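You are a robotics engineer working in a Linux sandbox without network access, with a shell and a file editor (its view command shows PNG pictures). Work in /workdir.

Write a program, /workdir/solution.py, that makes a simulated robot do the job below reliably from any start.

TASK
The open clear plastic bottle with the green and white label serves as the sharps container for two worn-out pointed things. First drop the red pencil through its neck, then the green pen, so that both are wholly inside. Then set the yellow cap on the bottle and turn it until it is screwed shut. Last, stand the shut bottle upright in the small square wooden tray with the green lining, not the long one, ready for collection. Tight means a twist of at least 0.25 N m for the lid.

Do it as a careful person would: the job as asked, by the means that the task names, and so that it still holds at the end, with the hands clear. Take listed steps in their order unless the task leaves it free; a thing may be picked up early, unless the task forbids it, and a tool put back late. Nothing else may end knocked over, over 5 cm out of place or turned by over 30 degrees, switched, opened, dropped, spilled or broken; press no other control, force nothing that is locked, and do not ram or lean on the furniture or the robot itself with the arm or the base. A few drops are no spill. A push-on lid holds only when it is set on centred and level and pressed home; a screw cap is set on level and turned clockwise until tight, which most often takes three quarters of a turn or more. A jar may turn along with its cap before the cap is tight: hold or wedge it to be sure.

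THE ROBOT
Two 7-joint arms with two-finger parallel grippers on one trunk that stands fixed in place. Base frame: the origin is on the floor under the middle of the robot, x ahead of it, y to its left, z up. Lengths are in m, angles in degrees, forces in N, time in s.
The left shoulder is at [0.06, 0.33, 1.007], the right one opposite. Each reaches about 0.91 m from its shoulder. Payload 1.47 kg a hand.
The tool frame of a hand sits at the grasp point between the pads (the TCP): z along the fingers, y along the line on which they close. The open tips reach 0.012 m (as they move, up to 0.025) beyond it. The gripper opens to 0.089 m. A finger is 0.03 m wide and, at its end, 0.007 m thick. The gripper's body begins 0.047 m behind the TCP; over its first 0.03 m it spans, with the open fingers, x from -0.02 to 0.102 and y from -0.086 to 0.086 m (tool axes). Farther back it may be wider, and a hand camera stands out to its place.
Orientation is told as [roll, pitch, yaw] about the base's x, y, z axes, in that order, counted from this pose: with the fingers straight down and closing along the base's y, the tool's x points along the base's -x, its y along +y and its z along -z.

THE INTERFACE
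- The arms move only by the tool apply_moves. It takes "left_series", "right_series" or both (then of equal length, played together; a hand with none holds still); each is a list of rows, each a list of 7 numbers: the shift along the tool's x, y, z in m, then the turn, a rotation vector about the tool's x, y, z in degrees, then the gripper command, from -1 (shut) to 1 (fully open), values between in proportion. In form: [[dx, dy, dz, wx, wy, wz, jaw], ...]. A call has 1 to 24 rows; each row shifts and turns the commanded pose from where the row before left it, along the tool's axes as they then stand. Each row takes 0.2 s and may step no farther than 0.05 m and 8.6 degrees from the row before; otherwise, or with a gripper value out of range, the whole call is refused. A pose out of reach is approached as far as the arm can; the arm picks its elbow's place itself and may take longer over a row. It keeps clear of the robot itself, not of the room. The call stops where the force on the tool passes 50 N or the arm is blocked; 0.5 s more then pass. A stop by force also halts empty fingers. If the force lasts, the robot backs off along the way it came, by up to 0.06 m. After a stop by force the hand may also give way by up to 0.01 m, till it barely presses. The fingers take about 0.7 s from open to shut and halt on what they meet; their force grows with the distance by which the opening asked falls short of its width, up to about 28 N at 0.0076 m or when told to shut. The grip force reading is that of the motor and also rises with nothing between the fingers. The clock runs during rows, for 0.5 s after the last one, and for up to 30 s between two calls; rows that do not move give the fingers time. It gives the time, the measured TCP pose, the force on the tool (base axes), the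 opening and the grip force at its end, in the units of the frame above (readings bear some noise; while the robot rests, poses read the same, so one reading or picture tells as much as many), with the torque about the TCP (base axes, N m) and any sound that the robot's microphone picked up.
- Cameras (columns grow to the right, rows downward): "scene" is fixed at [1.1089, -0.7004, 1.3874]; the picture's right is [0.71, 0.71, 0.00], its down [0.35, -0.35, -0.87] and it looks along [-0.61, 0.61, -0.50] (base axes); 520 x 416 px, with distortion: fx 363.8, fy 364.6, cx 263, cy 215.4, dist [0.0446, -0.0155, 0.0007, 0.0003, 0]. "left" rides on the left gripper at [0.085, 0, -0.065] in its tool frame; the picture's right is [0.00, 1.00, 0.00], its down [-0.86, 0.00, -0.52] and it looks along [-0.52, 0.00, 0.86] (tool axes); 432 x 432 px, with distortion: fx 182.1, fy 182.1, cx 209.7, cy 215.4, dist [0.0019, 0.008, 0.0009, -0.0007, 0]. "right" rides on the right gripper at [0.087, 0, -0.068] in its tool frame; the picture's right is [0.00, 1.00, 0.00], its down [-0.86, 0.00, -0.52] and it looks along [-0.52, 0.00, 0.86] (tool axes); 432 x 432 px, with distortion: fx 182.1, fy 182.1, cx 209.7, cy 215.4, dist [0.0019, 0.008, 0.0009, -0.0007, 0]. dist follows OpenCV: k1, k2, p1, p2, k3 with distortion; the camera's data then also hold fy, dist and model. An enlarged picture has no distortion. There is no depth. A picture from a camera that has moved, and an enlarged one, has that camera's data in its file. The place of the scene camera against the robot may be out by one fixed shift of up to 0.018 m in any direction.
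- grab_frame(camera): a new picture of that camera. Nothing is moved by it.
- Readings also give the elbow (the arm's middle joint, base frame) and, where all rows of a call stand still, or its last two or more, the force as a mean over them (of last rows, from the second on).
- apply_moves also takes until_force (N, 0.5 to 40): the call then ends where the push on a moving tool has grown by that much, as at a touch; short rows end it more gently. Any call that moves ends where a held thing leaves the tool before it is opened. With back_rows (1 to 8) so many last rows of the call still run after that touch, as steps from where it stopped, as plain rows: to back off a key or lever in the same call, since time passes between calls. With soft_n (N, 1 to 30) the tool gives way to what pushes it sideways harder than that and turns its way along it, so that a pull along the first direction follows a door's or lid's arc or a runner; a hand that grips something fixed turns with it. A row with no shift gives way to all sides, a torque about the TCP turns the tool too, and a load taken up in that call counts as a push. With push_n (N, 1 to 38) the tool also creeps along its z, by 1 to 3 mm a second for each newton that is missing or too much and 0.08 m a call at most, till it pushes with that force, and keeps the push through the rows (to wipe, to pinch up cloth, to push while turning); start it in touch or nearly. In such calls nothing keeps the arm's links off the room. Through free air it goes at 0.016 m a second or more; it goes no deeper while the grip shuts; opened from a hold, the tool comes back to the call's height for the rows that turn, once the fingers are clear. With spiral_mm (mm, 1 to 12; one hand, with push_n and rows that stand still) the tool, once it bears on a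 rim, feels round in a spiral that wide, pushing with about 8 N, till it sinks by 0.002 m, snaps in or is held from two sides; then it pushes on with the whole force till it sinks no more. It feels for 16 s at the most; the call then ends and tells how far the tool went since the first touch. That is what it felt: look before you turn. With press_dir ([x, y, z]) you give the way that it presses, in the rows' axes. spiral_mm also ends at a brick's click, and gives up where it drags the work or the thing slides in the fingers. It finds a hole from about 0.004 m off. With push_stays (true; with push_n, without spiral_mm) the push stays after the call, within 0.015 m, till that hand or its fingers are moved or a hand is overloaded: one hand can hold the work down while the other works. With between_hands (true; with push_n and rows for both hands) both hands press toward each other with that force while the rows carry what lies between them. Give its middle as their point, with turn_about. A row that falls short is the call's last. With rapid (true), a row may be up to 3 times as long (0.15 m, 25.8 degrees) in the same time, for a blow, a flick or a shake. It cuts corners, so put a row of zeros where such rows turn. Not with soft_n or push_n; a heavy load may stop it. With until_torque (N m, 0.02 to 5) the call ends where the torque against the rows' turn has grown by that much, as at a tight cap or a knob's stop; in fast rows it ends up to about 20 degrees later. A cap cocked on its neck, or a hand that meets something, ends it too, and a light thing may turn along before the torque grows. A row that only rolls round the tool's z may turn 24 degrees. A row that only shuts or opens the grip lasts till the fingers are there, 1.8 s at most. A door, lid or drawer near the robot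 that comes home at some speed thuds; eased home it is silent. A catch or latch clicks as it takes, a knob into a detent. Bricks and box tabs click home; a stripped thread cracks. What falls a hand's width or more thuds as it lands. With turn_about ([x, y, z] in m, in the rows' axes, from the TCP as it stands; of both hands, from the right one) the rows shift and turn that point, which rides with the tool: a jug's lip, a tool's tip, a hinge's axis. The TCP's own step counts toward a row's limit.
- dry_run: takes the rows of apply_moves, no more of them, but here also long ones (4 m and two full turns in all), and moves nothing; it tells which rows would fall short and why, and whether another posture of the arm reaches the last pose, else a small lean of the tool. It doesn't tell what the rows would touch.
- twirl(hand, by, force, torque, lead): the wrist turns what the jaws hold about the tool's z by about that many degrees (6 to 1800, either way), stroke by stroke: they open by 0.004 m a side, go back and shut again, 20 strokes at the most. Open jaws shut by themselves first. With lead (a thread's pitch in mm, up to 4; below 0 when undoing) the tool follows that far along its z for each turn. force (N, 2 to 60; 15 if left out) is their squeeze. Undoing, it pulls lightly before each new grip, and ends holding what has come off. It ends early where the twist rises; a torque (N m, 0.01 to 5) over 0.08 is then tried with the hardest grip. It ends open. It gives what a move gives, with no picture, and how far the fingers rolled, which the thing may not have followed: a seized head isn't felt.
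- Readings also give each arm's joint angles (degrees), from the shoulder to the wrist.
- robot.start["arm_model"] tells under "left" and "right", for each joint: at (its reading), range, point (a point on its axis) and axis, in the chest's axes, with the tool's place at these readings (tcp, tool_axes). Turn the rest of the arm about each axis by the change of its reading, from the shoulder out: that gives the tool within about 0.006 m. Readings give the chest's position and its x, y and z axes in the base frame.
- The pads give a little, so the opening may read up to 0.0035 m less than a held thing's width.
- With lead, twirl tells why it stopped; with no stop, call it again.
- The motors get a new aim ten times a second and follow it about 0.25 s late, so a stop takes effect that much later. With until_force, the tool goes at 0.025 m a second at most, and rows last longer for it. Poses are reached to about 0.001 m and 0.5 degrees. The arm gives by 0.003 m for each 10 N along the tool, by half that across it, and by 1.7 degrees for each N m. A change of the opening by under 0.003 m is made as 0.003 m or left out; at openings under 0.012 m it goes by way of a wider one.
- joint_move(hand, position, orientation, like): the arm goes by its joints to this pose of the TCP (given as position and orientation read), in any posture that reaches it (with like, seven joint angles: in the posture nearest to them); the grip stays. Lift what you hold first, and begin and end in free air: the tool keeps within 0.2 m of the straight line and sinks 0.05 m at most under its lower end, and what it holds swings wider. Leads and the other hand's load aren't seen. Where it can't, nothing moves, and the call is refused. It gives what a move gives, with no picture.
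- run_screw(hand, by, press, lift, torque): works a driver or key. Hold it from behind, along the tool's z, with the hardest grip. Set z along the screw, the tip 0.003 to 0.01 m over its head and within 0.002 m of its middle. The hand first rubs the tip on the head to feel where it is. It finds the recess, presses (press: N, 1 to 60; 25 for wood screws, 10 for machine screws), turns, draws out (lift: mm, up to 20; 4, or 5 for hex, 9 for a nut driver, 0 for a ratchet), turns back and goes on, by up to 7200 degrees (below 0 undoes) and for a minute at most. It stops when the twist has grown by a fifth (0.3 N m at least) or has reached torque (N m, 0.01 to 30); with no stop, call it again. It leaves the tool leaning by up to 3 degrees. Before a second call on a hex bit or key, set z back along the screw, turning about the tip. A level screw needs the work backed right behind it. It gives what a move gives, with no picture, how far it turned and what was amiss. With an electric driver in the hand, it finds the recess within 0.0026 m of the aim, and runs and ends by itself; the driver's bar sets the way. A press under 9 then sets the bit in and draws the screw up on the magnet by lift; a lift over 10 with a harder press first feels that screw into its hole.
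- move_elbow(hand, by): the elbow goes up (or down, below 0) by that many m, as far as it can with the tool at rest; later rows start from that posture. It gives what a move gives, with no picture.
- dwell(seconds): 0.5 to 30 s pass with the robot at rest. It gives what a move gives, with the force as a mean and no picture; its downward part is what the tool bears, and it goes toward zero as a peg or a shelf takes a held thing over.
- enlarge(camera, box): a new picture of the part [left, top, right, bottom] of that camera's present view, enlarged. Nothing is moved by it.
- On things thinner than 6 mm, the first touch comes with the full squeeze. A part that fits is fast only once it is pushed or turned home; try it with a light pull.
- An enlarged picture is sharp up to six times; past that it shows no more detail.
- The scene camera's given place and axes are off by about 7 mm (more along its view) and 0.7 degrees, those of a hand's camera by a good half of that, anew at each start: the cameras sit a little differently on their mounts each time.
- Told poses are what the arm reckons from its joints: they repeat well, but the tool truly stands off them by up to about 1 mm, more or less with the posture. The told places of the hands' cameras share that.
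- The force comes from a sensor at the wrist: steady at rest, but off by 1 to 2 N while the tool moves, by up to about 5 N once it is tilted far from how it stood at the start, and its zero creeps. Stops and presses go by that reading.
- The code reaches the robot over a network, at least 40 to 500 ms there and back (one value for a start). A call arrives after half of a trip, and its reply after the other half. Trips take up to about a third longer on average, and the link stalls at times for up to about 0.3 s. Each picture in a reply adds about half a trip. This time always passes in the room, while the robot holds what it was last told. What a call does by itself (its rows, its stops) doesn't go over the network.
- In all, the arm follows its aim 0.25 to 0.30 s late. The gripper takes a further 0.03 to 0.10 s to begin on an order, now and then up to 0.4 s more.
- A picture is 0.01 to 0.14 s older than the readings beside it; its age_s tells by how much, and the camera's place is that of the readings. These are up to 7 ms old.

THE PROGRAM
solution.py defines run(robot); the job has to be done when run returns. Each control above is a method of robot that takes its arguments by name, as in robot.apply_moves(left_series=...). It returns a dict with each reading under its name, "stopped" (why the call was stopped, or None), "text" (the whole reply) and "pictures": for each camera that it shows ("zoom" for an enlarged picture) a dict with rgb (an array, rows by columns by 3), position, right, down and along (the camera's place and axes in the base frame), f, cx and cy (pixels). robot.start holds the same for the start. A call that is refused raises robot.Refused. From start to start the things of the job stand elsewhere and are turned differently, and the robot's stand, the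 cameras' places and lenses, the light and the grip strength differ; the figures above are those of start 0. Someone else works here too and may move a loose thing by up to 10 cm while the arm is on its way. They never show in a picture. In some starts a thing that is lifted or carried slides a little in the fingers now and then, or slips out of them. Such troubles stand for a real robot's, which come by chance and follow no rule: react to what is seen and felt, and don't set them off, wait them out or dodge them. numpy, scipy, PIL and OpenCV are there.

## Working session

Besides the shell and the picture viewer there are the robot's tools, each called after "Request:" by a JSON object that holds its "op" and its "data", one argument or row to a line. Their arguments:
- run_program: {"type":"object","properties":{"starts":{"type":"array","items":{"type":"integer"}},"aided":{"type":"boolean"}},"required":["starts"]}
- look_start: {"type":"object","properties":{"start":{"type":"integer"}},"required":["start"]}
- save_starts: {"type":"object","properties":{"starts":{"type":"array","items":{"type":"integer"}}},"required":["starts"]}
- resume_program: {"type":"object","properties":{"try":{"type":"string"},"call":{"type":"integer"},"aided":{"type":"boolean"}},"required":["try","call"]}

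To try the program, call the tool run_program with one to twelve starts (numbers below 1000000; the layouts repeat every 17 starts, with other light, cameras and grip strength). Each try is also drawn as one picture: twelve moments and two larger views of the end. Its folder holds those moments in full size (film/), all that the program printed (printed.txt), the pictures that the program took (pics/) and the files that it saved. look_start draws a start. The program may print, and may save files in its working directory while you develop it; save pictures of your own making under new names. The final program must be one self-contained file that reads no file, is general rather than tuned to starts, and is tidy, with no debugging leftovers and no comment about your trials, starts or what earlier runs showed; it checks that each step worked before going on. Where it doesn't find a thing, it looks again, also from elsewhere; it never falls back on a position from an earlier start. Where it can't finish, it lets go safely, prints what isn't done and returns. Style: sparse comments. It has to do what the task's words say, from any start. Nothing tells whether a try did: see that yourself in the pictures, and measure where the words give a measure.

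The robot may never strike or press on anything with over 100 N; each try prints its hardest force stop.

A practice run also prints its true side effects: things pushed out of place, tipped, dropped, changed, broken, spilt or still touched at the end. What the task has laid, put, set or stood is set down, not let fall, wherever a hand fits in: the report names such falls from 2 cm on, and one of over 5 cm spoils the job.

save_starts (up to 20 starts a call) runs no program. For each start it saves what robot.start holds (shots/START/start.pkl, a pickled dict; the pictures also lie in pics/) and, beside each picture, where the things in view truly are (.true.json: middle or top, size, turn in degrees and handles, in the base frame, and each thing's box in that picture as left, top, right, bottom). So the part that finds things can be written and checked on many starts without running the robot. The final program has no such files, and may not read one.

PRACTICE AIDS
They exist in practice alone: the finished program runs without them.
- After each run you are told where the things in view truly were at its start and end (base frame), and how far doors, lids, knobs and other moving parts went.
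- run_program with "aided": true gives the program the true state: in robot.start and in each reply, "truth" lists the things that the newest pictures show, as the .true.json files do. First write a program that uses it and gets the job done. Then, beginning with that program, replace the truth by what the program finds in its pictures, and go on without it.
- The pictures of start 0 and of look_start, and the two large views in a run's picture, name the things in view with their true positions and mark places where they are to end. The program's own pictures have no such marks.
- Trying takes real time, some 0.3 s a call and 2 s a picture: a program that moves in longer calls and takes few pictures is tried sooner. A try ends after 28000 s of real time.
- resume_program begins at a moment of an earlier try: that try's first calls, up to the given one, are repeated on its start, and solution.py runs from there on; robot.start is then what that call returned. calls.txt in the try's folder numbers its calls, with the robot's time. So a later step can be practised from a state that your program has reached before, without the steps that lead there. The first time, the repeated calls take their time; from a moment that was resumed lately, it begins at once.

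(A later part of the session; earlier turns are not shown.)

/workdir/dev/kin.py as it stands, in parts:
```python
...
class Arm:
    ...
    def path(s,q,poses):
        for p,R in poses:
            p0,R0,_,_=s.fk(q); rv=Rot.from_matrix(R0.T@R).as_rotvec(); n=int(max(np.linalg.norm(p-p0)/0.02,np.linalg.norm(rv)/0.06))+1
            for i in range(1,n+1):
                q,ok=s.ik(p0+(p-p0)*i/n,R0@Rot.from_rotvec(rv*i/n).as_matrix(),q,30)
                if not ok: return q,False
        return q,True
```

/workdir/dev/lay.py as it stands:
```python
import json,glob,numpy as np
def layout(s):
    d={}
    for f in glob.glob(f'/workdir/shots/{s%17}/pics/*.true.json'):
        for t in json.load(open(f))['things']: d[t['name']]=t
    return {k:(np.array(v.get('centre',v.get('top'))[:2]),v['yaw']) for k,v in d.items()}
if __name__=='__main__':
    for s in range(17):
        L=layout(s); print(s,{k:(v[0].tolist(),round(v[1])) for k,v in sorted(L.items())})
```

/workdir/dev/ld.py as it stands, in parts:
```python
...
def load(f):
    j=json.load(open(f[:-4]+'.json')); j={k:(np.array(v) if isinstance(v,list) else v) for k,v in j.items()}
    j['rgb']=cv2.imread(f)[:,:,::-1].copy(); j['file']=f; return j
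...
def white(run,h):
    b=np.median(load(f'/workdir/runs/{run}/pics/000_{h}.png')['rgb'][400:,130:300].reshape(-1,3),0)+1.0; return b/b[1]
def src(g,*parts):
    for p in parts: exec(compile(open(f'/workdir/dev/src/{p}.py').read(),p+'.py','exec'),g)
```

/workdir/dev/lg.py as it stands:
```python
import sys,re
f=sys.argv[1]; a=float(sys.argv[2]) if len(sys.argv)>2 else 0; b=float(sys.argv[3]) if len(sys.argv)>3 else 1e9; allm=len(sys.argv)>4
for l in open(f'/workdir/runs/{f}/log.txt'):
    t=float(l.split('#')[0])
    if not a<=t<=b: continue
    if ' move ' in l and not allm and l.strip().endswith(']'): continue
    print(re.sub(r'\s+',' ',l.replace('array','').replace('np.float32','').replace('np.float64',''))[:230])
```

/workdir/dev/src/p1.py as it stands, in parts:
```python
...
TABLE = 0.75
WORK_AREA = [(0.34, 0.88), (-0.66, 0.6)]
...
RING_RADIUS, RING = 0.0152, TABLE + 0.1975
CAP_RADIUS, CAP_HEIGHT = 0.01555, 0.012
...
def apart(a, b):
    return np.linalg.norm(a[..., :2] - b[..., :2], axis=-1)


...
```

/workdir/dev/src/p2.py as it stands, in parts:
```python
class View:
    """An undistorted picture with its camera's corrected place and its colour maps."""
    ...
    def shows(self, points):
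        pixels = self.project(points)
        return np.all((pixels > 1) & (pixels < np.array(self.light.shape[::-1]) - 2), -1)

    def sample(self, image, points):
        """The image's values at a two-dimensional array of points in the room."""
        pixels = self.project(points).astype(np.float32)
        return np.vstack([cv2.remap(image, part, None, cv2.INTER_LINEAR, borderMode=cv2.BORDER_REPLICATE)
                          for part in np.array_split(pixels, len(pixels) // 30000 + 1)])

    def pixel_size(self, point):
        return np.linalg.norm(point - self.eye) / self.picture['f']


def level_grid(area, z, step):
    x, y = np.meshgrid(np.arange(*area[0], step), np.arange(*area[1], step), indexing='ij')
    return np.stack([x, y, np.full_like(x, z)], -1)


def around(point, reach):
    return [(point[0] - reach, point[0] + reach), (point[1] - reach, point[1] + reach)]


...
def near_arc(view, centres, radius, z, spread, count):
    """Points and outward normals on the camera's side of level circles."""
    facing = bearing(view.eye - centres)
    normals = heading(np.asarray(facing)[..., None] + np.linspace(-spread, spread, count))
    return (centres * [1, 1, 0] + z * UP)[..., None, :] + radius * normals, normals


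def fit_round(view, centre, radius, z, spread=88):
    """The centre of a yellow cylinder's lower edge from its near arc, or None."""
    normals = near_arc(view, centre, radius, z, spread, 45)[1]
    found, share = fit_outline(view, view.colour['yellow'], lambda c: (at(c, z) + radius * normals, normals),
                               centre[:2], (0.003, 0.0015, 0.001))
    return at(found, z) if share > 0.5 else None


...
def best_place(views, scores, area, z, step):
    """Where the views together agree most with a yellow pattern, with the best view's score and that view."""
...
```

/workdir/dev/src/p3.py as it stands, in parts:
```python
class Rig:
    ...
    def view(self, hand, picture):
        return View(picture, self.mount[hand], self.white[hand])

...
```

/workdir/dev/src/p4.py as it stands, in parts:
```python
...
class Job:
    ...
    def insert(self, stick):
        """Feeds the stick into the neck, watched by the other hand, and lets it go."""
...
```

```bash
cd /workdir; echo == 42; python3 dev/lg.py 013_start42 0 50 all | cut -c1-220; echo == 53; ls runs/013_start53 | head; python3 dev/lg.py 013_start53 0 60 all | cut -c1-220
```

```text
== 42
2.8#1 move left [0.6, 0.19, 1.18, 5.0, 1.936, -0.502] rows 10 miss [-0.2, 0.4, 0.1, 0.1, -0.1, -0.3] j [40, 29, -48, 50, 23, 107, -171] 
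2.8#1 move right [0.6, -0.19, 1.18, 355.0, 1.936, 0.502] rows 10 miss [-0.5, -0.3, 0.4, 0.0, 0.0, 0.1] j [21, 24, -12, 50, 5, 104, -163] 
2.8#5 survey [ 0.6816 -0.0162 0.9475] [0.287 0. ] 
8.5#6 move right [0.42, -0.43, 1.13, 314.48, 0.0, 0.0] rows 8 miss [-0.2, 0.9, -0.4, 0.0, 0.1, 0.1] j [14, -21, -23, 109, -8, 90, -142] 
14.2#7 move left [0.656, 0.021, 1.049, 181.49, 10.379, -5.749] rows 24 miss [-0.4, 0.7, 0.0, -0.1, 0.2, 0.3] j [63, 49, -71, 61, 50, 85, 8] 
15.9#8 move left [0.665, -0.007, 1.028, 210.891, 11.795, -6.567] rows 5 miss [0.4, -0.1, -0.5, 0.0, -0.2, 0.0] j [63, 54, -73, 58, 56, 84, 38] 
15.9#9 near left bottle 0.01 [ 0.6802 -0.0063 0.9475] [0.2065] 0.9111111111111111 0.0012379248749216601 
20.3#11 move left [0.665, 0.002, 1.028, 31.534, 10.549, -5.72] rows 2 miss [-0.2, 0.4, 0.7, 0.4, 0.0, -0.0] j [55, 44, -50, 59, 36, 78, -135] 
20.3#12 near left bottle 0.01 [ 0.6827 -0.0106 0.9475] [0.2317] 0.9111111111111111 0.0012807028880680615 
23.3#13 move left [0.554, 0.019, 1.102, -12.851, 44.848, -10.231] rows 9 miss [0.4, -0.0, -0.7, -0.3, -0.2, -0.0] j [143, 18, -113, 122, 1, 22, -158] 
23.3#14 near left bottle 0.01 [ 0.6785 -0.0106 0.9475] [0.344] 0.8666666666666667 0.0007490523960741079 
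23.3#14 calib left [ 2. -0.1 3.1] [-0.04 0.1 0.02] cost 0.8 [ 0.6812 -0.0086 0.9475] [ 0. -0. 0. -0. 0.1 0. 0. -0.1 0. ] 
25.3#15 move right [0.532, -0.018, 1.03, 236.39, 0.0, 0.0] rows 14 miss [-70.8, -261.4, 100.1, 49.5, -0.1, -0.4] j [16, -13, -7, 104, -2, 89, -97] 
25.3#15 move left [0.554, 0.199, 1.151, -13.116, 44.641, -10.241] rows 14 miss [-0.4, -49.8, -13.5, 0.6, 0.2, 0.6] j [176, 22, -156, 130, 5, 25, -175] 
25.3#15 TROUBLE drop the pencil in the right arm could not reach its place 
29.2#17 move left [0.42, 0.43, 1.13, 45.52, 0.0, 0.0] rows 10 miss [1.1, 0.4, 0.4, -0.1, 0.1, -0.1] j [134, 21, -156, 109, 8, 90, -158] 
32.2#19 move right [0.42, -0.43, 1.13, 263.33, 0.0, 0.0] rows 4 miss [-0.3, 0.0, -0.2, -0.1, 0.1, 0.1] j [6, -20, -17, 109, -6, 90, -93] 
35.8#20 move left [0.6, 0.19, 1.18, 5.0, 1.936, -0.502] rows 14 miss [0.3, 0.3, -0.3, -0.0, -0.1, -0.1] j [167, -30, -128, 49, -26, 108, -149] 
35.8#20 move right [0.6, -0.19, 1.18, 355.0, 1.936, 0.502] rows 14 miss [0.3, 0.7, -1.1, 0.0, 0.1, -0.1] j [18, 24, -6, 50, 2, 104, -162] 
35.8#24 survey [ 0.6815 -0.0116 0.9475] [0.1641 0.1263] 
42.3#25 move right [0.42, -0.43, 1.13, 314.48, 0.0, 0.0] rows 8 miss [0.5, -0.7, 0.3, 0.2, -0.2, -0.1] j [6, -20, -17, 109, -6, 90, -145] 
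44.7#26 move left [0.553, 0.018, 1.102, -12.988, 44.823, -10.338] rows 8 miss [-0.1, -0.1, -1.0, -0.0, 0.1, 0.1] j [141, 21, -111, 122, 6, 22, -161] 
44.7#27 near left bottle 0.01 [ 0.682 -0.0089 0.9475] [0.3581] 0.9333333333333333 0.00107647009460331 
47.4#28 move right [0.534, -0.014, 1.03, 236.491, 0.0, 0.0] rows 14 miss [-72.3, -266.6, 100.5, 49.7, -0.3, 0.0] j [9, -13, -2, 104, 0, 90, -99] 
47.4#28 move left [0.553, 0.198, 1.151, -13.015, 44.951, -10.231] rows 14 miss [0.8, -48.4, -12.3, 0.4, 0.0, 0.5] j [175, 22, -156, 130, 6, 25, -176] 
47.4#28 TROUBLE drop the pencil in the right arm could not reach its place 
== 53
calls.txt
film
film.png
log.txt
pics
printed.txt
solution.py
2.8#1 move left [0.6, 0.19, 1.18, 5.0, 1.936, -0.502] rows 10 miss [0.2, 0.3, -0.2, 0.2, -0.1, 0.1] j [24, 24, -16, 50, 7, 105, -164] 
2.8#1 move right [0.6, -0.19, 1.18, 355.0, 1.936, 0.502] rows 10 miss [0.3, 0.1, -0.9, -0.1, 0.0, 0.0] j [40, 29, -47, 50, 22, 106, -171] 
2.8#5 survey [ 0.6401 -0.1457 0.9475] [0.3141 0. ] 
8.3#6 move right [0.42, -0.43, 1.13, 314.48, 0.0, 0.0] rows 8 miss [0.3, -0.6, 0.6, 0.1, -0.1, 0.2] j [48, -31, -45, 108, -21, 95, -129] 
13.8#7 move left [0.615, -0.091, 1.042, 178.931, 14.983, -12.166] rows 24 miss [-0.2, -1.1, -0.0, 0.1, 0.2, 0.2] j [59, 34, -34, 69, 22, 63, 25] 
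15.4#8 move left [0.617, -0.127, 1.024, 200.648, 16.625, -13.633] rows 4 miss [-0.3, 0.1, 0.3, -0.3, -0.1, -0.2] j [61, 38, -35, 67, 26, 60, 47] 
15.4#9 near left bottle 0.01 None [0.0293] 0 0 
15.4#10 near left bottle 0.13 [ 0.6326 -0.1319 0.9475] [0.1677] 0.8888888888888888 0.0028363095126740685 
17.1#11 move left [0.612, -0.115, 1.026, 201.116, 14.401, -11.613] rows 2 miss [-0.2, 0.7, 0.4, -0.2, 0.2, -0.3] j [61, 38, -36, 66, 25, 64, 48] 
17.1#12 near left bottle 0.01 [ 0.6342 -0.1312 0.9475] [0.1962] 0.8888888888888888 0.0012110563099616107 
21.6#14 move left [0.614, -0.115, 1.026, 21.234, 14.425, -11.584] rows 2 miss [-1.1, -0.1, -0.3, 0.3, -0.0, -0.1] j [44, 34, -7, 66, 5, 61, -122] 
21.6#15 near left bottle 0.01 [ 0.643 -0.137 0.9475] [0.3239] 0.8888888888888888 0.0017274657502737954 
24.4#16 move left [0.521, -0.086, 1.102, -22.965, 42.354, -17.948] rows 9 miss [-0.5, -0.3, 0.6, -0.3, 0.1, 0.0] j [52, 1, -8, 112, -35, 28, -133] 
24.4#17 near left bottle 0.01 [ 0.6373 -0.1385 0.9475] [0.3688] 0.7777777777777778 0.0013240866970801353 
24.4#17 calib left [ 3.5 -2.2 4.5] [ 0.04 0.11 -0.02] cost 2.8 [ 0.6374 -0.1342 0.9475] [-0. -0.1 0. 0.1 0.1 0.1 -0.1 -0.1 -0.1] 
28.8#18 move right [0.62, 0.026, 1.03, 386.415, 2.955, 1.876] rows 16 miss [0.3, -0.8, -2.0, 0.1, 0.3, -0.3] j [35, 40, -4, 51, 3, 86, -175] 
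28.8#18 move left [0.521, 0.094, 1.153, -23.23, 42.485, -17.898] rows 16 miss [1.2, 0.3, -0.6, 0.1, -0.1, 0.0] j [52, -24, -21, 128, -26, 30, -157] 
30.5#19 move right [0.62, 0.026, 0.906, 386.415, 0.0, 0.0] rows 4 miss [-0.3, 1.1, 0.1, -0.0, -0.1, -0.2] j [34, 43, -3, 65, 2, 72, -175] 
30.5#20 stick pencil (([ 0.5401, -0.0067, 0.7538]), ([-0.8738, -0.4864, -0. ])) [(0.72, -0.09), (0.72, 1.27), (0.47, 0.25), (0.47, -2.26)] 
32.5#21 move right [0.614, 0.035, 0.821, 386.415, 0.0, -0.0] rows 3 miss [0.3, 0.4, 0.4, -0.0, -0.0, -0.1] j [36, 48, -4, 72, 3, 61, -174] 
32.5#22 stick pencil (([ 0.5407, -0.0027, 0.7538]), ([-0.8739, -0.486 , -0. ])) [(0.9, -0.62), (0.9, 1.54), (0.51, -0.08), (0.51, -3.42)] 
34.7#23 move right [0.615, 0.039, 0.796, 387.328, 0.0, 0.0] rows 1 miss [-0.0, -0.1, 0.9, -0.1, 0.1, 0.3] j [35, 50, -3, 72, 3, 58, -175] 
36.4#24 move right [0.615, 0.039, 0.776, 387.328, 0.0, 0.0] rows 5 miss [0.5, 0.6, 0.0, -0.1, 0.2, 0.3] j [33, 52, 1, 72, 0, 56, -173] 
37.5#25 move right [0.615, 0.039, 0.776, 387.328, 0.0, 0.0] rows 2 miss [-0.1, -0.2, 0.0, 0.4, -0.3, 0.1] j [33, 52, 1, 72, -1, 57, -174] 
39.6#26 took pencil 0.007 [-0. -0.0001 0. 0.3711 -0.3586 0.0376] [-0.2, -0.1, 1.7] 
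41.6#27 move right [0.601, -0.208, 1.088, 63.726, 39.84, 80.702] rows 24 miss [13.4, 246.3, -227.0, -36.0, -40.1, -80.6] j [32, 46, 2, 68, -1, 66, -174] 
41.6#27 move left [0.516, -0.083, 1.102, -23.182, 42.286, -18.108] rows 24 miss [3.8, 104.7, 29.6, -0.1, 0.1, 0.1] j [51, -15, -15, 124, -29, 27, -147] 
41.6#27 TROUBLE drop the pencil in the right arm could not reach its place 
44.4#28 move right [0.615, 0.038, 0.818, 207.7, -0.314, 0.061] rows 24 miss [-1.4, 1.0, 35.9, -150.3, 0.2, -0.2] j [-2, 86, 100, 64, -90, 101, -175] 
46.1#29 move right [0.615, 0.038, 0.81, 237.7, -0.322, 0.057] rows 24 miss [-0.4, -1.3, 43.4, 179.7, 0.2, -0.2] j [-2, 86, 100, 64, -90, 101, -175] 
51.7#30 move right [0.615, 0.038, 0.807, 252.7, -0.325, 0.055] rows 24 miss [0.1, -0.2, 0.4, 0.1, -0.1, -0.0] j [-3, 90, 98, 66, -93, 98, -10] 
56.1#31 move right [0.615, 0.038, 0.774, 387.699, -0.359, 0.038] rows 18 miss [0.2, -0.4, 1.0, -0.2, 0.0, -0.1] j [-4, 92, 95, 67, -93, 94, -145] 
```

```bash
cd /workdir && echo == 55; python3 dev/lg.py 013_start55 0 60 all | cut -c1-220; echo == 51;  python3 dev/lg.py 013_start51 30 60 all | cut -c1-250
```

```text
== 55
2.9#1 move left [0.6, 0.19, 1.18, 5.0, 1.936, -0.502] rows 10 miss [0.0, -0.1, 0.1, -0.0, 0.0, -0.1] j [30, 25, -26, 50, 12, 105, -166] 
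2.9#1 move right [0.6, -0.19, 1.18, 355.0, 1.936, 0.502] rows 10 miss [0.0, 0.3, -0.2, 0.1, -0.1, 0.0] j [26, 25, -19, 50, 8, 105, -164] 
2.9#5 survey [0.5294 0.1366 0.9475] [0.2067 0. ] 
9.2#6 move right [0.42, -0.43, 1.13, 314.495, 0.0, 0.0] rows 8 miss [0.0, 0.0, 0.3, -0.1, 0.4, 0.1] j [21, -22, -28, 109, -10, 90, -140] 
14.9#7 move left [0.542, 0.146, 1.056, 180.964, 0.321, -0.11] rows 24 miss [0.5, 0.5, 0.7, 0.0, 0.2, 0.3] j [63, 10, -46, 94, 7, 79, 17] 
16.9#8 move left [0.529, 0.137, 1.03, 217.626, 0.0, 0.0] rows 6 miss [0.1, -0.1, -0.6, -0.0, -0.3, 0.0] j [66, 8, -47, 100, 6, 75, 55] 
16.9#9 near left bottle 0.01 [0.5401 0.1322 0.9475] [0.2386] 0.8444444444444444 0.0019671869476747873 
21.7#11 move left [0.54, 0.132, 1.03, 37.62, 0.0, 0.0] rows 2 miss [0.2, -0.9, 0.1, 0.3, 0.0, -0.2] j [57, 10, -38, 97, 6, 75, -124] 
21.7#12 near left bottle 0.01 None [0.0564] 0 0 
21.7#13 near left bottle 0.13 [0.617 0.1879 0.9475] [0.2132] 0.6444444444444445 0.006100996483907303 
24.3#14 move left [0.617, 0.188, 1.03, 45.701, 0.0, 0.0] rows 4 miss [0.2, 1.0, -0.7, 0.1, -0.5, 0.1] j [44, 24, -39, 80, 15, 81, -129] 
24.3#15 near left bottle 0.01 None [0.] 0 0 
24.3#16 near left bottle 0.13 [0.6606 0.2121 0.9475] [0.1715] 0.5555555555555556 0.0038919347500325826 
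26.9#17 move left [0.661, 0.212, 1.03, 48.905, 0.0, 0.0] rows 3 miss [-0.3, -1.0, 0.7, -0.2, 0.3, 0.3] j [36, 33, -38, 68, 19, 85, -130] 
26.9#18 near left bottle 0.01 None [0.] 0 0 
26.9#19 near left bottle 0.13 None [0.1099] 0 0 
26.9#19 TROUBLE drop the pencil in the bottle was no longer where it had been seen 
30.1#21 move right [0.42, -0.43, 1.13, 314.495, 0.0, 0.0] rows 1 miss [0.2, -0.1, 0.1, 0.0, -0.2, 0.2] j [21, -22, -28, 109, -10, 91, -140] 
33.9#23 move left [0.42, 0.43, 1.13, 75.42, 0.0, 0.0] rows 9 miss [-1.5, -1.1, -1.5, 0.1, 0.1, 0.1] j [40, -28, -40, 109, -18, 93, -102] 
37.2#24 move left [0.6, 0.19, 1.18, 5.0, 1.936, -0.502] rows 11 miss [1.4, 1.1, 0.4, 0.3, -0.2, -0.2] j [36, 28, -41, 48, 20, 107, -169] 
37.2#24 move right [0.6, -0.19, 1.18, 355.0, 1.936, 0.502] rows 11 miss [0.2, 0.3, -1.2, -0.1, 0.1, -0.3] j [26, 24, -20, 50, 8, 104, -164] 
37.2#28 survey [0.5294 0.136 0.9475] [0.2265 0. ] 
43.4#29 move right [0.42, -0.43, 1.13, 314.495, 0.0, 0.0] rows 8 miss [-0.2, -0.3, 0.3, 0.0, 0.1, -0.1] j [22, -22, -29, 109, -11, 91, -140] 
49.0#30 move left [0.542, 0.146, 1.056, 180.964, 0.306, -0.127] rows 24 miss [0.3, 0.8, 0.4, -0.1, 0.4, 0.0] j [87, 24, -82, 93, 24, 83, 4] 
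51.1#31 move left [0.529, 0.136, 1.03, 217.564, 0.0, 0.0] rows 6 miss [-0.1, -0.9, -0.3, 0.0, -0.4, -0.0] j [92, 32, -89, 98, 33, 83, 37] 
51.1#32 near left bottle 0.01 [0.5399 0.1321 0.9475] [0.2735] 0.8666666666666667 0.0019496500557708034 
55.6#34 move left [0.54, 0.132, 1.03, 37.61, 0.0, 0.0] rows 2 miss [-0.3, -0.4, -0.3, -0.0, 0.1, -0.2] j [73, 13, -57, 97, 12, 76, -128] 
55.6#35 near left bottle 0.01 None [0.0674] 0 0 
55.6#36 near left bottle 0.13 [0.6121 0.1864 0.9475] [0.2033] 0.6888888888888889 0.0037370085703177422 
58.4#37 move left [0.612, 0.186, 1.03, 45.434, 0.0, 0.0] rows 4 miss [-0.3, -0.0, -0.5, 0.2, 0.0, 0.0] j [56, 28, -56, 82, 23, 82, -134] 
58.4#38 near left bottle 0.01 None [0.] 0 0 
58.4#39 near left bottle 0.13 [0.6553 0.2098 0.9475] [0.1872] 0.5777777777777777 0.002733651914414668 
== 51
30.6#20 move right [0.445, -0.294, 0.796, 245.56, 0.0, 0.0] rows 1 miss [0.1, 0.3, 0.4, 0.0, -0.0, -0.1] j [15, 3, -10, 146, 1, 31, -61] 
32.3#21 move right [0.445, -0.294, 0.776, 245.56, 0.0, 0.0] rows 5 miss [0.5, 0.5, -0.1, 0.0, 0.1, 0.0] j [15, 7, -9, 146, 2, 27, -62] 
33.4#22 move right [0.445, -0.294, 0.776, 245.56, 0.0, 0.0] rows 2 miss [0.3, -0.7, 0.2, 0.0, 0.2, 0.0] j [15, 6, -9, 146, 2, 27, -62] 
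34.5#23 took pencil 0.0073 [ 0.0003 -0.0006 0.0002 0.0399 0.2234 0.0084] [0.2, 0.1, 0.0] 
36.3#24 ['heard: thud'] 
36.3#24 move right [0.493, 0.051, 1.088, 92.197, -3.45, 89.934] rows 14 miss [-47.3, -346.5, -125.8, 103.6, 35.0, -51.9] j [18, -33, -28, 158, 51, 35, -64] stopped in row 5 (right hand): the held thing left the tool; the commanded
36.3#24 move left [0.358, 0.129, 1.102, 2.197, 45.966, 1.763] rows 14 miss [-1.0, -0.4, -0.0, 0.0, 0.3, 0.1] j [61, -48, -5, 148, -49, 62, -104] stopped in row 5 (right hand): the held thing left the tool; the commanded pose is no
36.3#24 TROUBLE drop the pencil in stopped in row 5 (right hand): the held thing left the tool 
39.9#26 move left [0.42, 0.43, 1.13, 51.925, 0.0, 0.0] rows 10 miss [0.0, -0.2, 0.4, 0.1, 0.1, 0.0] j [54, -34, -47, 108, -25, 96, -119] 
43.7#28 move right [0.42, -0.43, 1.13, 175.048, 0.0, 0.0] rows 10 miss [-0.8, -0.1, -0.0, -0.0, 0.2, 0.1] j [-7, -19, -7, 110, -2, 90, -8] 
49.2#29 move left [0.6, 0.19, 1.18, 5.0, 1.936, -0.502] rows 24 miss [0.4, 0.1, -0.7, 0.1, -0.2, -0.1] j [44, 32, -57, 49, 29, 108, -173] 
49.2#29 move right [0.6, -0.19, 1.18, 355.0, 1.936, 0.502] rows 24 miss [1.3, 0.9, -1.5, 0.1, -0.3, -0.3] j [11, 25, 6, 49, -3, 105, -159] 
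50.1#30 move left [0.6, 0.19, 1.18, 5.0, 1.936, -0.502] rows 1 miss [0.4, 0.2, 0.1, 0.1, -0.2, -0.1] j [43, 32, -57, 48, 29, 109, -173] 
50.1#30 move right [0.6, -0.19, 1.18, 355.0, 1.936, 0.502] rows 1 miss [0.3, -0.7, 0.1, 0.0, -0.0, 0.4] j [10, 24, 6, 50, -2, 104, -159] 
50.1#34 survey [0.4887 0.1321 0.9475] [0.2442 0. ] 
57.1#35 move left [0.52, 0.3, 1.2, 0.0, 0.0, 0.0] rows 5 miss [-0.4, -0.1, -0.1, -0.4, 0.3, -0.0] j [-64, 30, 102, 73, -32, 110, -153] 
57.1#35 move right [0.52, -0.3, 1.2, 360.0, 0.0, 0.0] rows 5 miss [-0.7, 0.8, 1.0, -0.4, 0.3, -0.0] j [1, 3, 3, 75, 0, 102, -176] 
57.1#39 survey [0.4898 0.1334 0.9475] [0.2584 0. 0.2442 0. ] 
```

```bash
cd /workdir && sed -n 14,16p runs/013_start42/calls.txt | cut -c1-400; sed -n 26,29p runs/013_start53/calls.txt | cut -c1-300; rm -f runs/013_start53/log.txt; for r in runs/010_* runs/012_* runs/013_*; do [ -f $r/log.txt ] && { echo -n "$r: "; grep -E 'took pen|left the tool|TROUBLE.*(fingers|slip)' $r/log.txt | sed -E 's/^([0-9.]+)#[0-9]+ took (pen[a-z]*) ([0-9.]+) \[ ?([^ ]+) +([^ ]+) +([^ ]+).*/\1 \2 \3 dz\6;/; s/^([0-9.]+)#[0-9]+ move.*stopped in (row [0-9]+).*/\1 LOST \2;/' | cut -c1-40 | uniq | tr '\n' ' '; echo; }; done
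```

```text
14 23.5 s enlarge
15 25.3 s apply_moves
16 26.3 s apply_moves
26 39.6 s apply_moves
27 41.6 s apply_moves
28 44.4 s apply_moves
29 46.1 s apply_moves
runs/010_start24: 48.9 LOST row 16; 48.9#26 TROUBLE drop the pencil in stopp 92.2 LOST row 9; 92.2#48 TROUBLE drop the pencil in stopp 177.8 LOST row 5; 177.8#93 TROUBLE drop the pen in stopped 230.2 LOST row 11; 230.2#121 TROUBLE drop the pen in stoppe 
runs/010_start25: 
runs/010_start26: 
runs/010_start28: 113.3 LOST row 11; 113.3#64 TROUBLE drop the pencil in stop 202.6 LOST row 17; 202.6#110 TROUBLE drop the pen in stoppe 299.0#165 TROUBLE screw the cap on the f 363.6#197 TROUBLE screw the cap on the f 
runs/010_start29: 59.2#34 TROUBLE drop the pencil in the p 208.1#114 TROUBLE screw the cap on the f 
runs/010_start35: 
runs/010_start37: 46.1 LOST row 6; 46.1#26 TROUBLE drop the pencil in stopp 
runs/010_start40: 
runs/012_start24: 36.9 pencil 0.0072 dz0.0002; 38.7 LOST row 5; 38.7#24 TROUBLE drop the pencil in stopp 77.6 pencil 0.0068 dz-0.0003; 112.0 pen 0.012 dz0.0004; 
runs/012_start28: 81.5 pencil 0.0059 dz0.0005; 83.4 LOST row 7; 83.4#50 TROUBLE drop the pencil in stopp 145.4 pencil 0.0069 dz0.0001; 183.8 pen 0.0119 dz0.0004; 
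runs/012_start29: 97.4 pencil 0.0068 dz0.; 138.6 pen 0.012 dz-0.0008; 
runs/012_start35: 37.3 pencil 0.0068 dz0.0005; 71.9 pen 0.012 dz0.0005; 
runs/013_start42: 
runs/013_start43: 43.4 pencil 0.0068 dz0.001; 81.1 pen 0.0121 dz0.0001; 
runs/013_start44: 31.9 pencil 0.0072 dz0.0002; 93.6 pen 0.0116 dz0.0002; 
runs/013_start46: 47.6 pencil 0.0077 dz-0.0002; 90.3 pen 0.0119 dz-0.0003; 
runs/013_start47: 37.5 pencil 0.0072 dz-0.0001; 66.5 pen 0.0121 dz0.0005; 
runs/013_start48: 50.4 pencil 0.0076 dz-0.0002; 89.1 pen 0.0105 dz0.; 
runs/013_start49: 39.4 pencil 0.0069 dz0.0008; 72.7 pen 0.0112 dz0.0002; 
runs/013_start50: 34.4 pencil 0.0067 dz0.0003; 100.4 pen 0.0099 dz-0.0003; 
runs/013_start51: 34.5 pencil 0.0073 dz0.0002; 36.3 LOST row 5; 36.3#24 TROUBLE drop the pencil in stopp 
runs/013_start54: 41.1 pencil 0.0067 dz0.0008; 83.6 pen 0.0112 dz0.0002; 
runs/013_start55: 
```

```bash
cd /workdir && ls runs/013_start55/pics | head -30; cat dev/mont.py; cat dev/src/x_slide.py; python3 - <<'E'
import pickle
s=pickle.load(open('/workdir/shots/0/start.pkl','rb'))
for h in ('left','right'):
    m=s['arm_model'][h]
    print(h,{k:m[k] for k in m})
E
```

```text
000_left.json
000_left.png
000_right.json
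000_right.png
000_scene.json
000_scene.png
002_zoom.json
002_zoom.png
003_zoom.json
003_zoom.png
004_zoom.json
004_zoom.png
005_zoom.json
005_zoom.png
011_zoom.json
011_zoom.png
015_zoom.json
015_zoom.png
016_zoom.json
016_zoom.png
018_zoom.json
018_zoom.png
019_zoom.json
019_zoom.png
022_zoom.json
022_zoom.png
023_zoom.json
023_zoom.png
030_zoom.json
030_zoom.png
import sys, cv2, numpy as np, glob, os
def mont(files, out, cols=3, size=432, gamma=1.0):
    ims=[]
    for f in files:
        im = cv2.imread(f) if isinstance(f,str) else f
        s=size/max(im.shape[:2]); im=cv2.resize(im,None,fx=s,fy=s,interpolation=cv2.INTER_AREA if s<1 else cv2.INTER_CUBIC)
        if gamma!=1: im=(255*(im/255.)**gamma).astype(np.uint8)
        t=np.zeros((size,size,3),np.uint8); t[:im.shape[0],:im.shape[1]]=im[:size,:size]
        if isinstance(f,str): cv2.putText(t,os.path.basename(f)[:-4],(3,14),0,0.45,(0,255,255),1)
        ims.append(t)
    while len(ims)%cols: ims.append(np.zeros_like(ims[0]))
    cv2.imwrite(out,np.vstack([np.hstack(ims[i:i+cols]) for i in range(0,len(ims),cols)]))
if __name__=='__main__':
    mont(sys.argv[4:], '/workdir/pics/m.png', int(sys.argv[1]), int(sys.argv[2]), float(sys.argv[3]))

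def run(robot):
    job = Job(robot); rig = job.rig
    def truth(name, hand):
        r = rig.call('grab_frame', camera='scene')
        for t in r['truth']['things'] if isinstance(r['truth'], dict) else r['truth']:
            if t['name'] == name:
                c = np.array(t.get('centre', t.get('top')))
                note('truth', name, np.round(rig.axes(hand).T @ (c - rig.position(hand)) * 1e3, 1), round(wrap(t['yaw'] - rig.pose(hand)[3])), 'gap', rig.gap(hand), rig.state[hand + '_grasp_force'], np.round(rig.position(hand), 3), t.get('size'))
                return
        note('truth none', rig.gap(hand))
    job.survey(lambda v: v)
    job.park('right')
    goal = at(job.bottle, TABLE)
    held = job.take_bottle('left', goal)
    truth('water bottle', 'left')
    for i in range(12):
        q = held + [0, 0.06 * (i % 2), 0.04 + 0.05 * (i > 3), 0, 0, 0]
        q2 = held + [0, 0.06 * (1 - i % 2), 0.04 + 0.05 * (i > 3), 0, 0, 0]
        s = rig.move('left', q, q2, q, step=0.015)
        truth('water bottle', 'left')
        if s: break
    rig.look('left', job.bottle, 0.1)
    job.let_go()
left {'at': [63.0, -21.99, -22.97, 97.9, -8.64, 102.23, -140.36], 'range': [[-175.0, 175.0], [-116.0, 118.0], [-175.0, 175.0], [-3.0, 181.0], [-175.0, 175.0], [-95.0, 178.0], [-175.0, 175.0]], 'point': [[0.06, 0.33, 0.0], [0.06, 0.33, 0.0], [0.0102, 0.4278, 0.2717], [0.0488, 0.3971, 0.2898], [0.301, 0.2029, 0.4379], [0.301, 0.2029, 0.4379], [0.3597, 0.1542, 0.3411]], 'axis': [[0.0, 0.0, -1.0], [0.891, 0.454, 0.0], [0.17, -0.3337, -0.9272], [0.6561, 0.7404, -0.1461], [-0.7517, 0.6239, -0.214], [0.6385, 0.7696, 0.0007], [-0.0022, 0.0009, 1.0]], 'slides': [False, False, False, False, False, False, False], 'tcp': [0.36, 0.1541, 0.1913], 'tool_axes': [[-1.0, 0.0008, -0.0022], [0.0008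, 1.0, -0.0009], [0.0022, -0.0009, -1.0]]}
right {'at': [72.11, -20.56, -29.13, 89.22, -10.47, 108.6, -138.71], 'range': [[-175.0, 175.0], [-116.0, 118.0], [-175.0, 175.0], [-3.0, 181.0], [-175.0, 175.0], [-95.0, 178.0], [-175.0, 175.0]], 'point': [[0.06, -0.33, 0.0], [0.06, -0.33, 0.0], [0.0284, -0.4279, 0.2743], [0.0659, -0.3949, 0.2904], [0.301, -0.2076, 0.4721], [0.301, -0.2076, 0.4721], [0.3583, -0.1576, 0.3751]], 'axis': [[0.0, 0.0, 1.0], [-0.9517, 0.3071, 0.0], [-0.1078, -0.3341, 0.9363], [-0.6914, 0.702, 0.1709], [0.7129, 0.6243, 0.3194], [-0.6585, 0.7526, -0.0013], [0.0013, -0.0007, -1.0]], 'slides': [False, False, False, False, False, False, False], 'tcp': [0.3585, -0.1577, 0.2253], 'tool_axes': [[-1.0, 0.0019, -0.0013], [0.0019, 1.0, -0.0006], [0.0013, -0.0007, -1.0]]}
```

```bash
cd /workdir && for r in runs/013_*; do [ -f $r/log.txt ] && { echo -n "${r#runs/}: "; grep -E ' seated | spiral | turn |TROUBLE screw' $r/log.txt | python3 -c "
import sys,re
L=sys.stdin.read().strip().split('\n')
o=[]
for l in L:
    if ' seated ' in l or ' spiral ' in l: p=l.split(); o.append(p[1]+' %.4f'%float(p[2]))
    elif ' turn ' in l:
        m=re.search(r'\] (\S+) \[.*?\] \[.*?, .*?, (.*?)\]',l); o.append('%s/%s'%m.groups())
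print(' '.join(o))"; }; done; python3 dev/mont.py 3 400 0.8 runs/013_start55/pics/011_zoom.png runs/013_start55/pics/015_zoom.png runs/013_start55/pics/016_zoom.png
```

```text
013_start42: 
013_start43: seated 0.0063 0.0076/0.04 0.0089/0.03 0.009/-0.08 0.009/0.2 0.009/0.26 0.0091/0.31 0.0091/0.36 0.0091/0.41
013_start44: seated 0.0001 0.0066/0.01 spiral 0.0066 0.0077/0.01 0.009/0.02 0.0091/-0.21 0.0091/0.19 0.0091/0.25 0.0091/0.31 0.0092/0.35 0.0092/0.41
013_start46: seated 0.0064 0.0077/0.03 0.0091/0.03 0.0091/-0.17 0.0092/0.2 0.0092/0.25 0.0092/0.31 0.0093/0.37 0.0094/0.42
013_start47: seated 0.0075 0.0086/0.02 0.01/0.02 0.0127/-0.19 0.0128/0.18 0.0128/0.23 0.0128/0.29 0.0129/0.34 0.0129/0.39
013_start48: seated 0.0064 0.0077/0.03 0.009/0.03 0.0115/-0.16 0.0115/0.19 0.0115/0.24 0.0115/0.29 0.0116/0.34 0.0116/0.39
013_start49: seated 0.0062 0.0072/0.02 0.0081/0.02 0.0081/-0.18 0.0081/0.2 0.0081/0.26 0.0082/0.31 0.0082/0.37
013_start50: seated 0.0065 0.0078/0.05 0.0094/0.04 0.0089/-0.17 0.0089/0.21 0.009/0.26 0.009/0.32 0.009/0.38
013_start51: 
013_start54: seated 0.0032 0.0091/-0.02 spiral 0.0091 0.0107/0.02 0.0115/0.02 0.0144/-0.15 0.0145/0.17 0.0145/0.2 0.0145/0.27 0.0145/0.33 0.0145/0.37
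013_start55: 
```

View /workdir/pics/m.png

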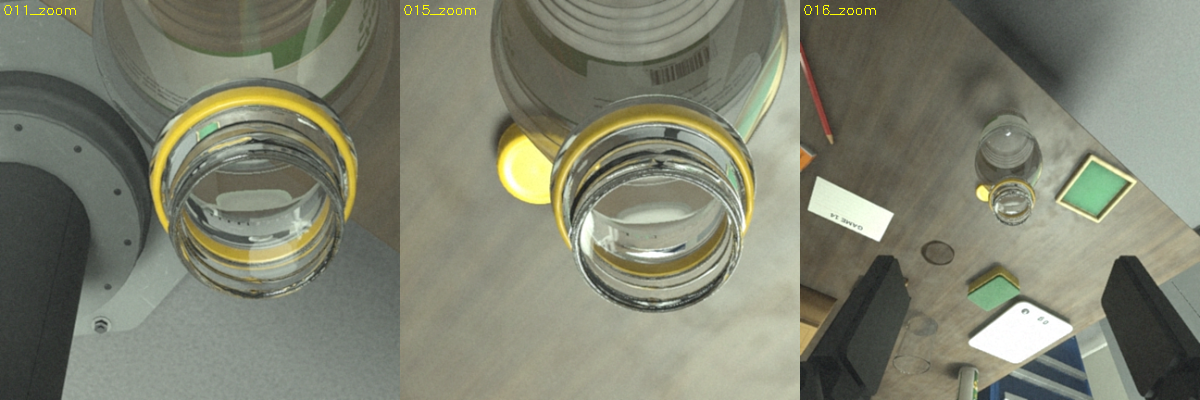

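```bash
cd /workdir && cat dev/t6.py; cat dev/ld.py | head -40; cat runs/013_start55/pics/015_zoom.json; ls runs | tr '\n' ' '; du -sh runs; nproc
```

```text
import sys; sys.path.insert(0,'dev')
from ld import *
g=globals(); src(g,'p1','p2','p3','p4')
run=sys.argv[1]; i0=int(sys.argv[2])
Z=zooms(run)[i0:i0+4]
views=[View(dict(Z[i],rgb=np.hstack([Z[i]['rgb'],Z[i+1]['rgb']])),np.zeros(6),white(run,h)) for i,h in ((0,'left'),(2,'right'))]
b=find_ring(views,WORK_AREA); cap=find_cap(views,WORK_AREA); tray=find_tray(views,WORK_AREA)
pc=find_lying(views,WORK_AREA,PENCIL,b); pn=find_lying(views,WORK_AREA,PEN,b)
print(b,cap,tray,pc,pn)
grid,bare=bare_reach(views,WORK_AREA)
im=np.zeros(grid.shape[:2]+(3,),np.uint8)
outs=[]
for v in views:
    o=np.dstack([v.sample(v.picture['rgb'][...,c].astype(np.float32),grid) for c in (2,1,0)])*v.shows(grid)[...,None]
    outs.append(np.clip(o*1.5,0,255).astype(np.uint8))
o=outs[0].copy()*0; o[...,1]=np.clip(bare/0.06*255,0,255); o[...,2]=255*(bare>0.042); outs.append(o)
out=np.vstack([o[::-1,::-1] for o in outs]); cv2.imwrite('pics/m.png',cv2.resize(out,None,fx=1.8,fy=1.8))
import json,glob,cv2,numpy as np,sys,os
sys.path.insert(0,'/workdir/dev')
from lay import layout
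np.set_printoptions(precision=3,suppress=True,linewidth=200)
def load(f):
    j=json.load(open(f[:-4]+'.json')); j={k:(np.array(v) if isinstance(v,list) else v) for k,v in j.items()}
    j['rgb']=cv2.imread(f)[:,:,::-1].copy(); j['file']=f; return j
def zooms(run): return [load(f) for f in sorted(glob.glob(f'/workdir/runs/{run}/pics/*_zoom.png'))]
def white(run,h):
    b=np.median(load(f'/workdir/runs/{run}/pics/000_{h}.png')['rgb'][400:,130:300].reshape(-1,3),0)+1.0; return b/b[1]
def src(g,*parts):
    for p in parts: exec(compile(open(f'/workdir/dev/src/{p}.py').read(),p+'.py','exec'),g)
{"position": [0.4728, 0.0778, 1.0977], "right": [-0.6138, 0.7894, -0.0027], "down": [0.6756, 0.527, 0.5156], "along": [0.4084, 0.3146, -0.8569], "f": 1092.9, "cx": 207.9, "cy": 242.4, "age_s": 0.034}002_start0 003_start0 004_start0 005_start0 006_start0 007_start18 007_start19 007_start20 007_start21 007_start22 007_start23 008_start0 008_start14 008_start2 008_start7 009_start0 009_start11 009_start2 009_start7 010_start24 010_start25 010_start26 010_start28 010_start29 010_start35 010_start37 010_start40 011_start0 011_start24 011_start28 011_start37 012_start24 012_start28 012_start29 012_start35 013_start42 013_start43 013_start44 013_start46 013_start47 013_start48 013_start49 013_start50 013_start51 013_start53 013_start54 013_start55 554M	runs
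2
```

```bash
cd /workdir && cat dev/lay.py | head -30; cat > dev/t7.py <<'E'
import sys,re; sys.path.insert(0,'dev')
from ld import *
g=globals(); src(g,'p1','p2','p3','p4')
def mk(k):
    def sc(view, centres):
        yellow = view.colour['yellow']
        band = view.sample(yellow, near_arc(view, centres, RING_RADIUS - 0.0005, RING + 0.002, 100, 20)[0])
        beyond = view.sample(yellow, near_arc(view, centres, RING_RADIUS + 0.004, RING - 0.001, 100, 20)[0])
        c = (band - np.maximum(beyond, 0.05)).reshape(-1, 5, 4).mean(2)
        b = band.reshape(-1,5,4).mean(2)
        if k==0: return (c.mean(1)+c.min(1))/2
        if k==1: return (c.mean(1)+np.sort(c,1)[:,1])/2
        if k==2: return np.minimum(np.sort(c,1)[:,1], b.min(1)-0.05)/2+np.maximum(c,0).mean(1)/2
    return sc
for run in sorted(os.listdir('runs')):
    if run[:3] not in ('010','012','013') or not os.path.exists(f'runs/{run}/log.txt'): continue
    m=re.search(r'survey \[\s*(\S+)\s+(\S+)',open(f'runs/{run}/log.txt').read()); b=np.array([float(m[1]),float(m[2]),RING])
    Z=[load(f) for f in sorted(glob.glob(f'runs/{run}/pics/*_zoom.png'))[:4]]
    views=[View(dict(Z[i],rgb=np.hstack([Z[i]['rgb'],Z[i+1]['rgb']])),np.zeros(6),white(run,h)) for i,h in ((0,'left'),(2,'right'))]
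    grid=level_grid(WORK_AREA,RING,0.0015).reshape(-1,3); near=apart(grid,b)<0.03
    out=run
    for k in range(3):
        T=np.zeros((2,len(grid)))
        for v,line in zip(views,T):
            size = 2 * int(0.017 / v.pixel_size(grid.mean(0))) + 3
            close = v.sample(cv2.dilate(v.colour['yellow'], np.ones((size, size))), grid[:, None])[:, 0]
            w=v.shows(grid)&(close>0.2); line[w]=np.maximum(mk(k)(v,grid[w]),0)
        S=T.sum(0); out+='  | %.2f %.2f'%(S[near].max(),S[~near].max())
    print(out)
run='013_start55'
for f,b,r in (('015',(0.54,0.132),0.013),('016',(0.54,0.132),0.13)):
    v=View(load(f'runs/{run}/pics/{f}_zoom.png'),np.zeros(6),white(run,'left'))
    for k in range(3): print(f,k,best_place([v],mk(k),around(b,r),RING,0.0015)[:2])
E
timeout 500 python3 dev/t7.py
```

```text
import json,glob,numpy as np
def layout(s):
    d={}
    for f in glob.glob(f'/workdir/shots/{s%17}/pics/*.true.json'):
        for t in json.load(open(f))['things']: d[t['name']]=t
    return {k:(np.array(v.get('centre',v.get('top'))[:2]),v['yaw']) for k,v in d.items()}
if __name__=='__main__':
    for s in range(17):
        L=layout(s); print(s,{k:(v[0].tolist(),round(v[1])) for k,v in sorted(L.items())})
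010_start24  | 0.22 0.14  | 0.26 0.22  | 0.24 0.22
010_start25  | 0.29 0.16  | 0.32 0.23  | 0.29 0.23
010_start26  | 0.20 0.15  | 0.28 0.24  | 0.27 0.24
010_start28  | 0.27 0.17  | 0.30 0.24  | 0.28 0.24
010_start29  | 0.25 0.18  | 0.28 0.25  | 0.27 0.25
010_start35  | 0.22 0.12  | 0.28 0.22  | 0.27 0.22
010_start37  | 0.46 0.13  | 0.48 0.22  | 0.46 0.22
010_start40  | 0.24 0.17  | 0.27 0.26  | 0.27 0.26
012_start24  | 0.22 0.14  | 0.26 0.22  | 0.24 0.22
012_start28  | 0.28 0.17  | 0.30 0.24  | 0.29 0.24
012_start29  | 0.25 0.18  | 0.28 0.25  | 0.27 0.25
012_start35  | 0.22 0.12  | 0.27 0.22  | 0.26 0.22
013_start42  | 0.29 0.14  | 0.31 0.22  | 0.29 0.22
013_start43  | 0.25 0.14  | 0.27 0.23  | 0.26 0.23
013_start44  | 0.25 0.14  | 0.29 0.23  | 0.25 0.23
013_start46  | 0.27 0.16  | 0.28 0.24  | 0.28 0.24
013_start47  | 0.30 0.15  | 0.33 0.23  | 0.32 0.23
013_start48  | 0.31 0.22  | 0.37 0.26  | 0.34 0.26
013_start49  | 0.24 0.13  | 0.27 0.16  | 0.25 0.16
013_start50  | 0.39 0.14  | 0.43 0.23  | 0.42 0.23
013_start51  | 0.21 0.12  | 0.25 0.22  | 0.23 0.22
013_start54  | 0.29 0.13  | 0.31 0.22  | 0.30 0.22
013_start55  | 0.21 0.17  | 0.21 0.24  | 0.21 0.24
015 0 (array([0.533 , 0.1355, 0.9475]), np.float64(0.05428518354892731))
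015 1 (array([0.5315, 0.137 , 0.9475]), np.float64(0.1973845362663269))
015 2 (array([0.5315, 0.1355, 0.9475]), np.float64(0.18123164772987366))
016 0 (array([0.608 , 0.182 , 0.9475]), np.float64(0.21429917216300964))
016 1 (array([0.608 , 0.1835, 0.9475]), np.float64(0.24616436660289764))
016 2 (array([0.608 , 0.1835, 0.9475]), np.float64(0.24616436660289764))
```

```bash
cd /workdir && cat > dev/t8.py <<'E'
import sys,re; sys.path.insert(0,'dev')
from ld import *
g=globals(); src(g,'p1','p2','p3','p4')
run='012_start35'
fs=sorted(glob.glob(f'runs/{run}/pics/*_zoom.png'))
for f in fs:
    p=load(f)
    if abs(p['position'][2]-0.885)<0.01 and p['position'][1]>0.1 or abs(p['position'][2]-0.975)<0.01 and p['position'][1]>0.1:
        v=View(p,np.zeros(6),white(run,'left')); pl,sc,_=best_place([v],cap_scores,around((0.579,0.121),0.013),TABLE,0.0025)
        print(f,p['f'],pl,sc,fit_round(v,pl,CAP_RADIUS,TABLE),v.share)
E
python3 dev/t8.py
```

```text
runs/012_start35/pics/091_zoom.png 1091.6 [0.5785 0.123  0.75  ] 0.5095667243003845 [0.5795 0.1224 0.75  ] 0.9777777777777777
runs/012_start35/pics/093_zoom.png 1062.9 [0.5785 0.128  0.75  ] 0.487082839012146 None 0.3111111111111111
runs/012_start35/pics/094_zoom.png 231.8 [0.576  0.1205 0.75  ] 0.4855359196662903 [0.5787 0.1235 0.75  ] 0.9777777777777777
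```

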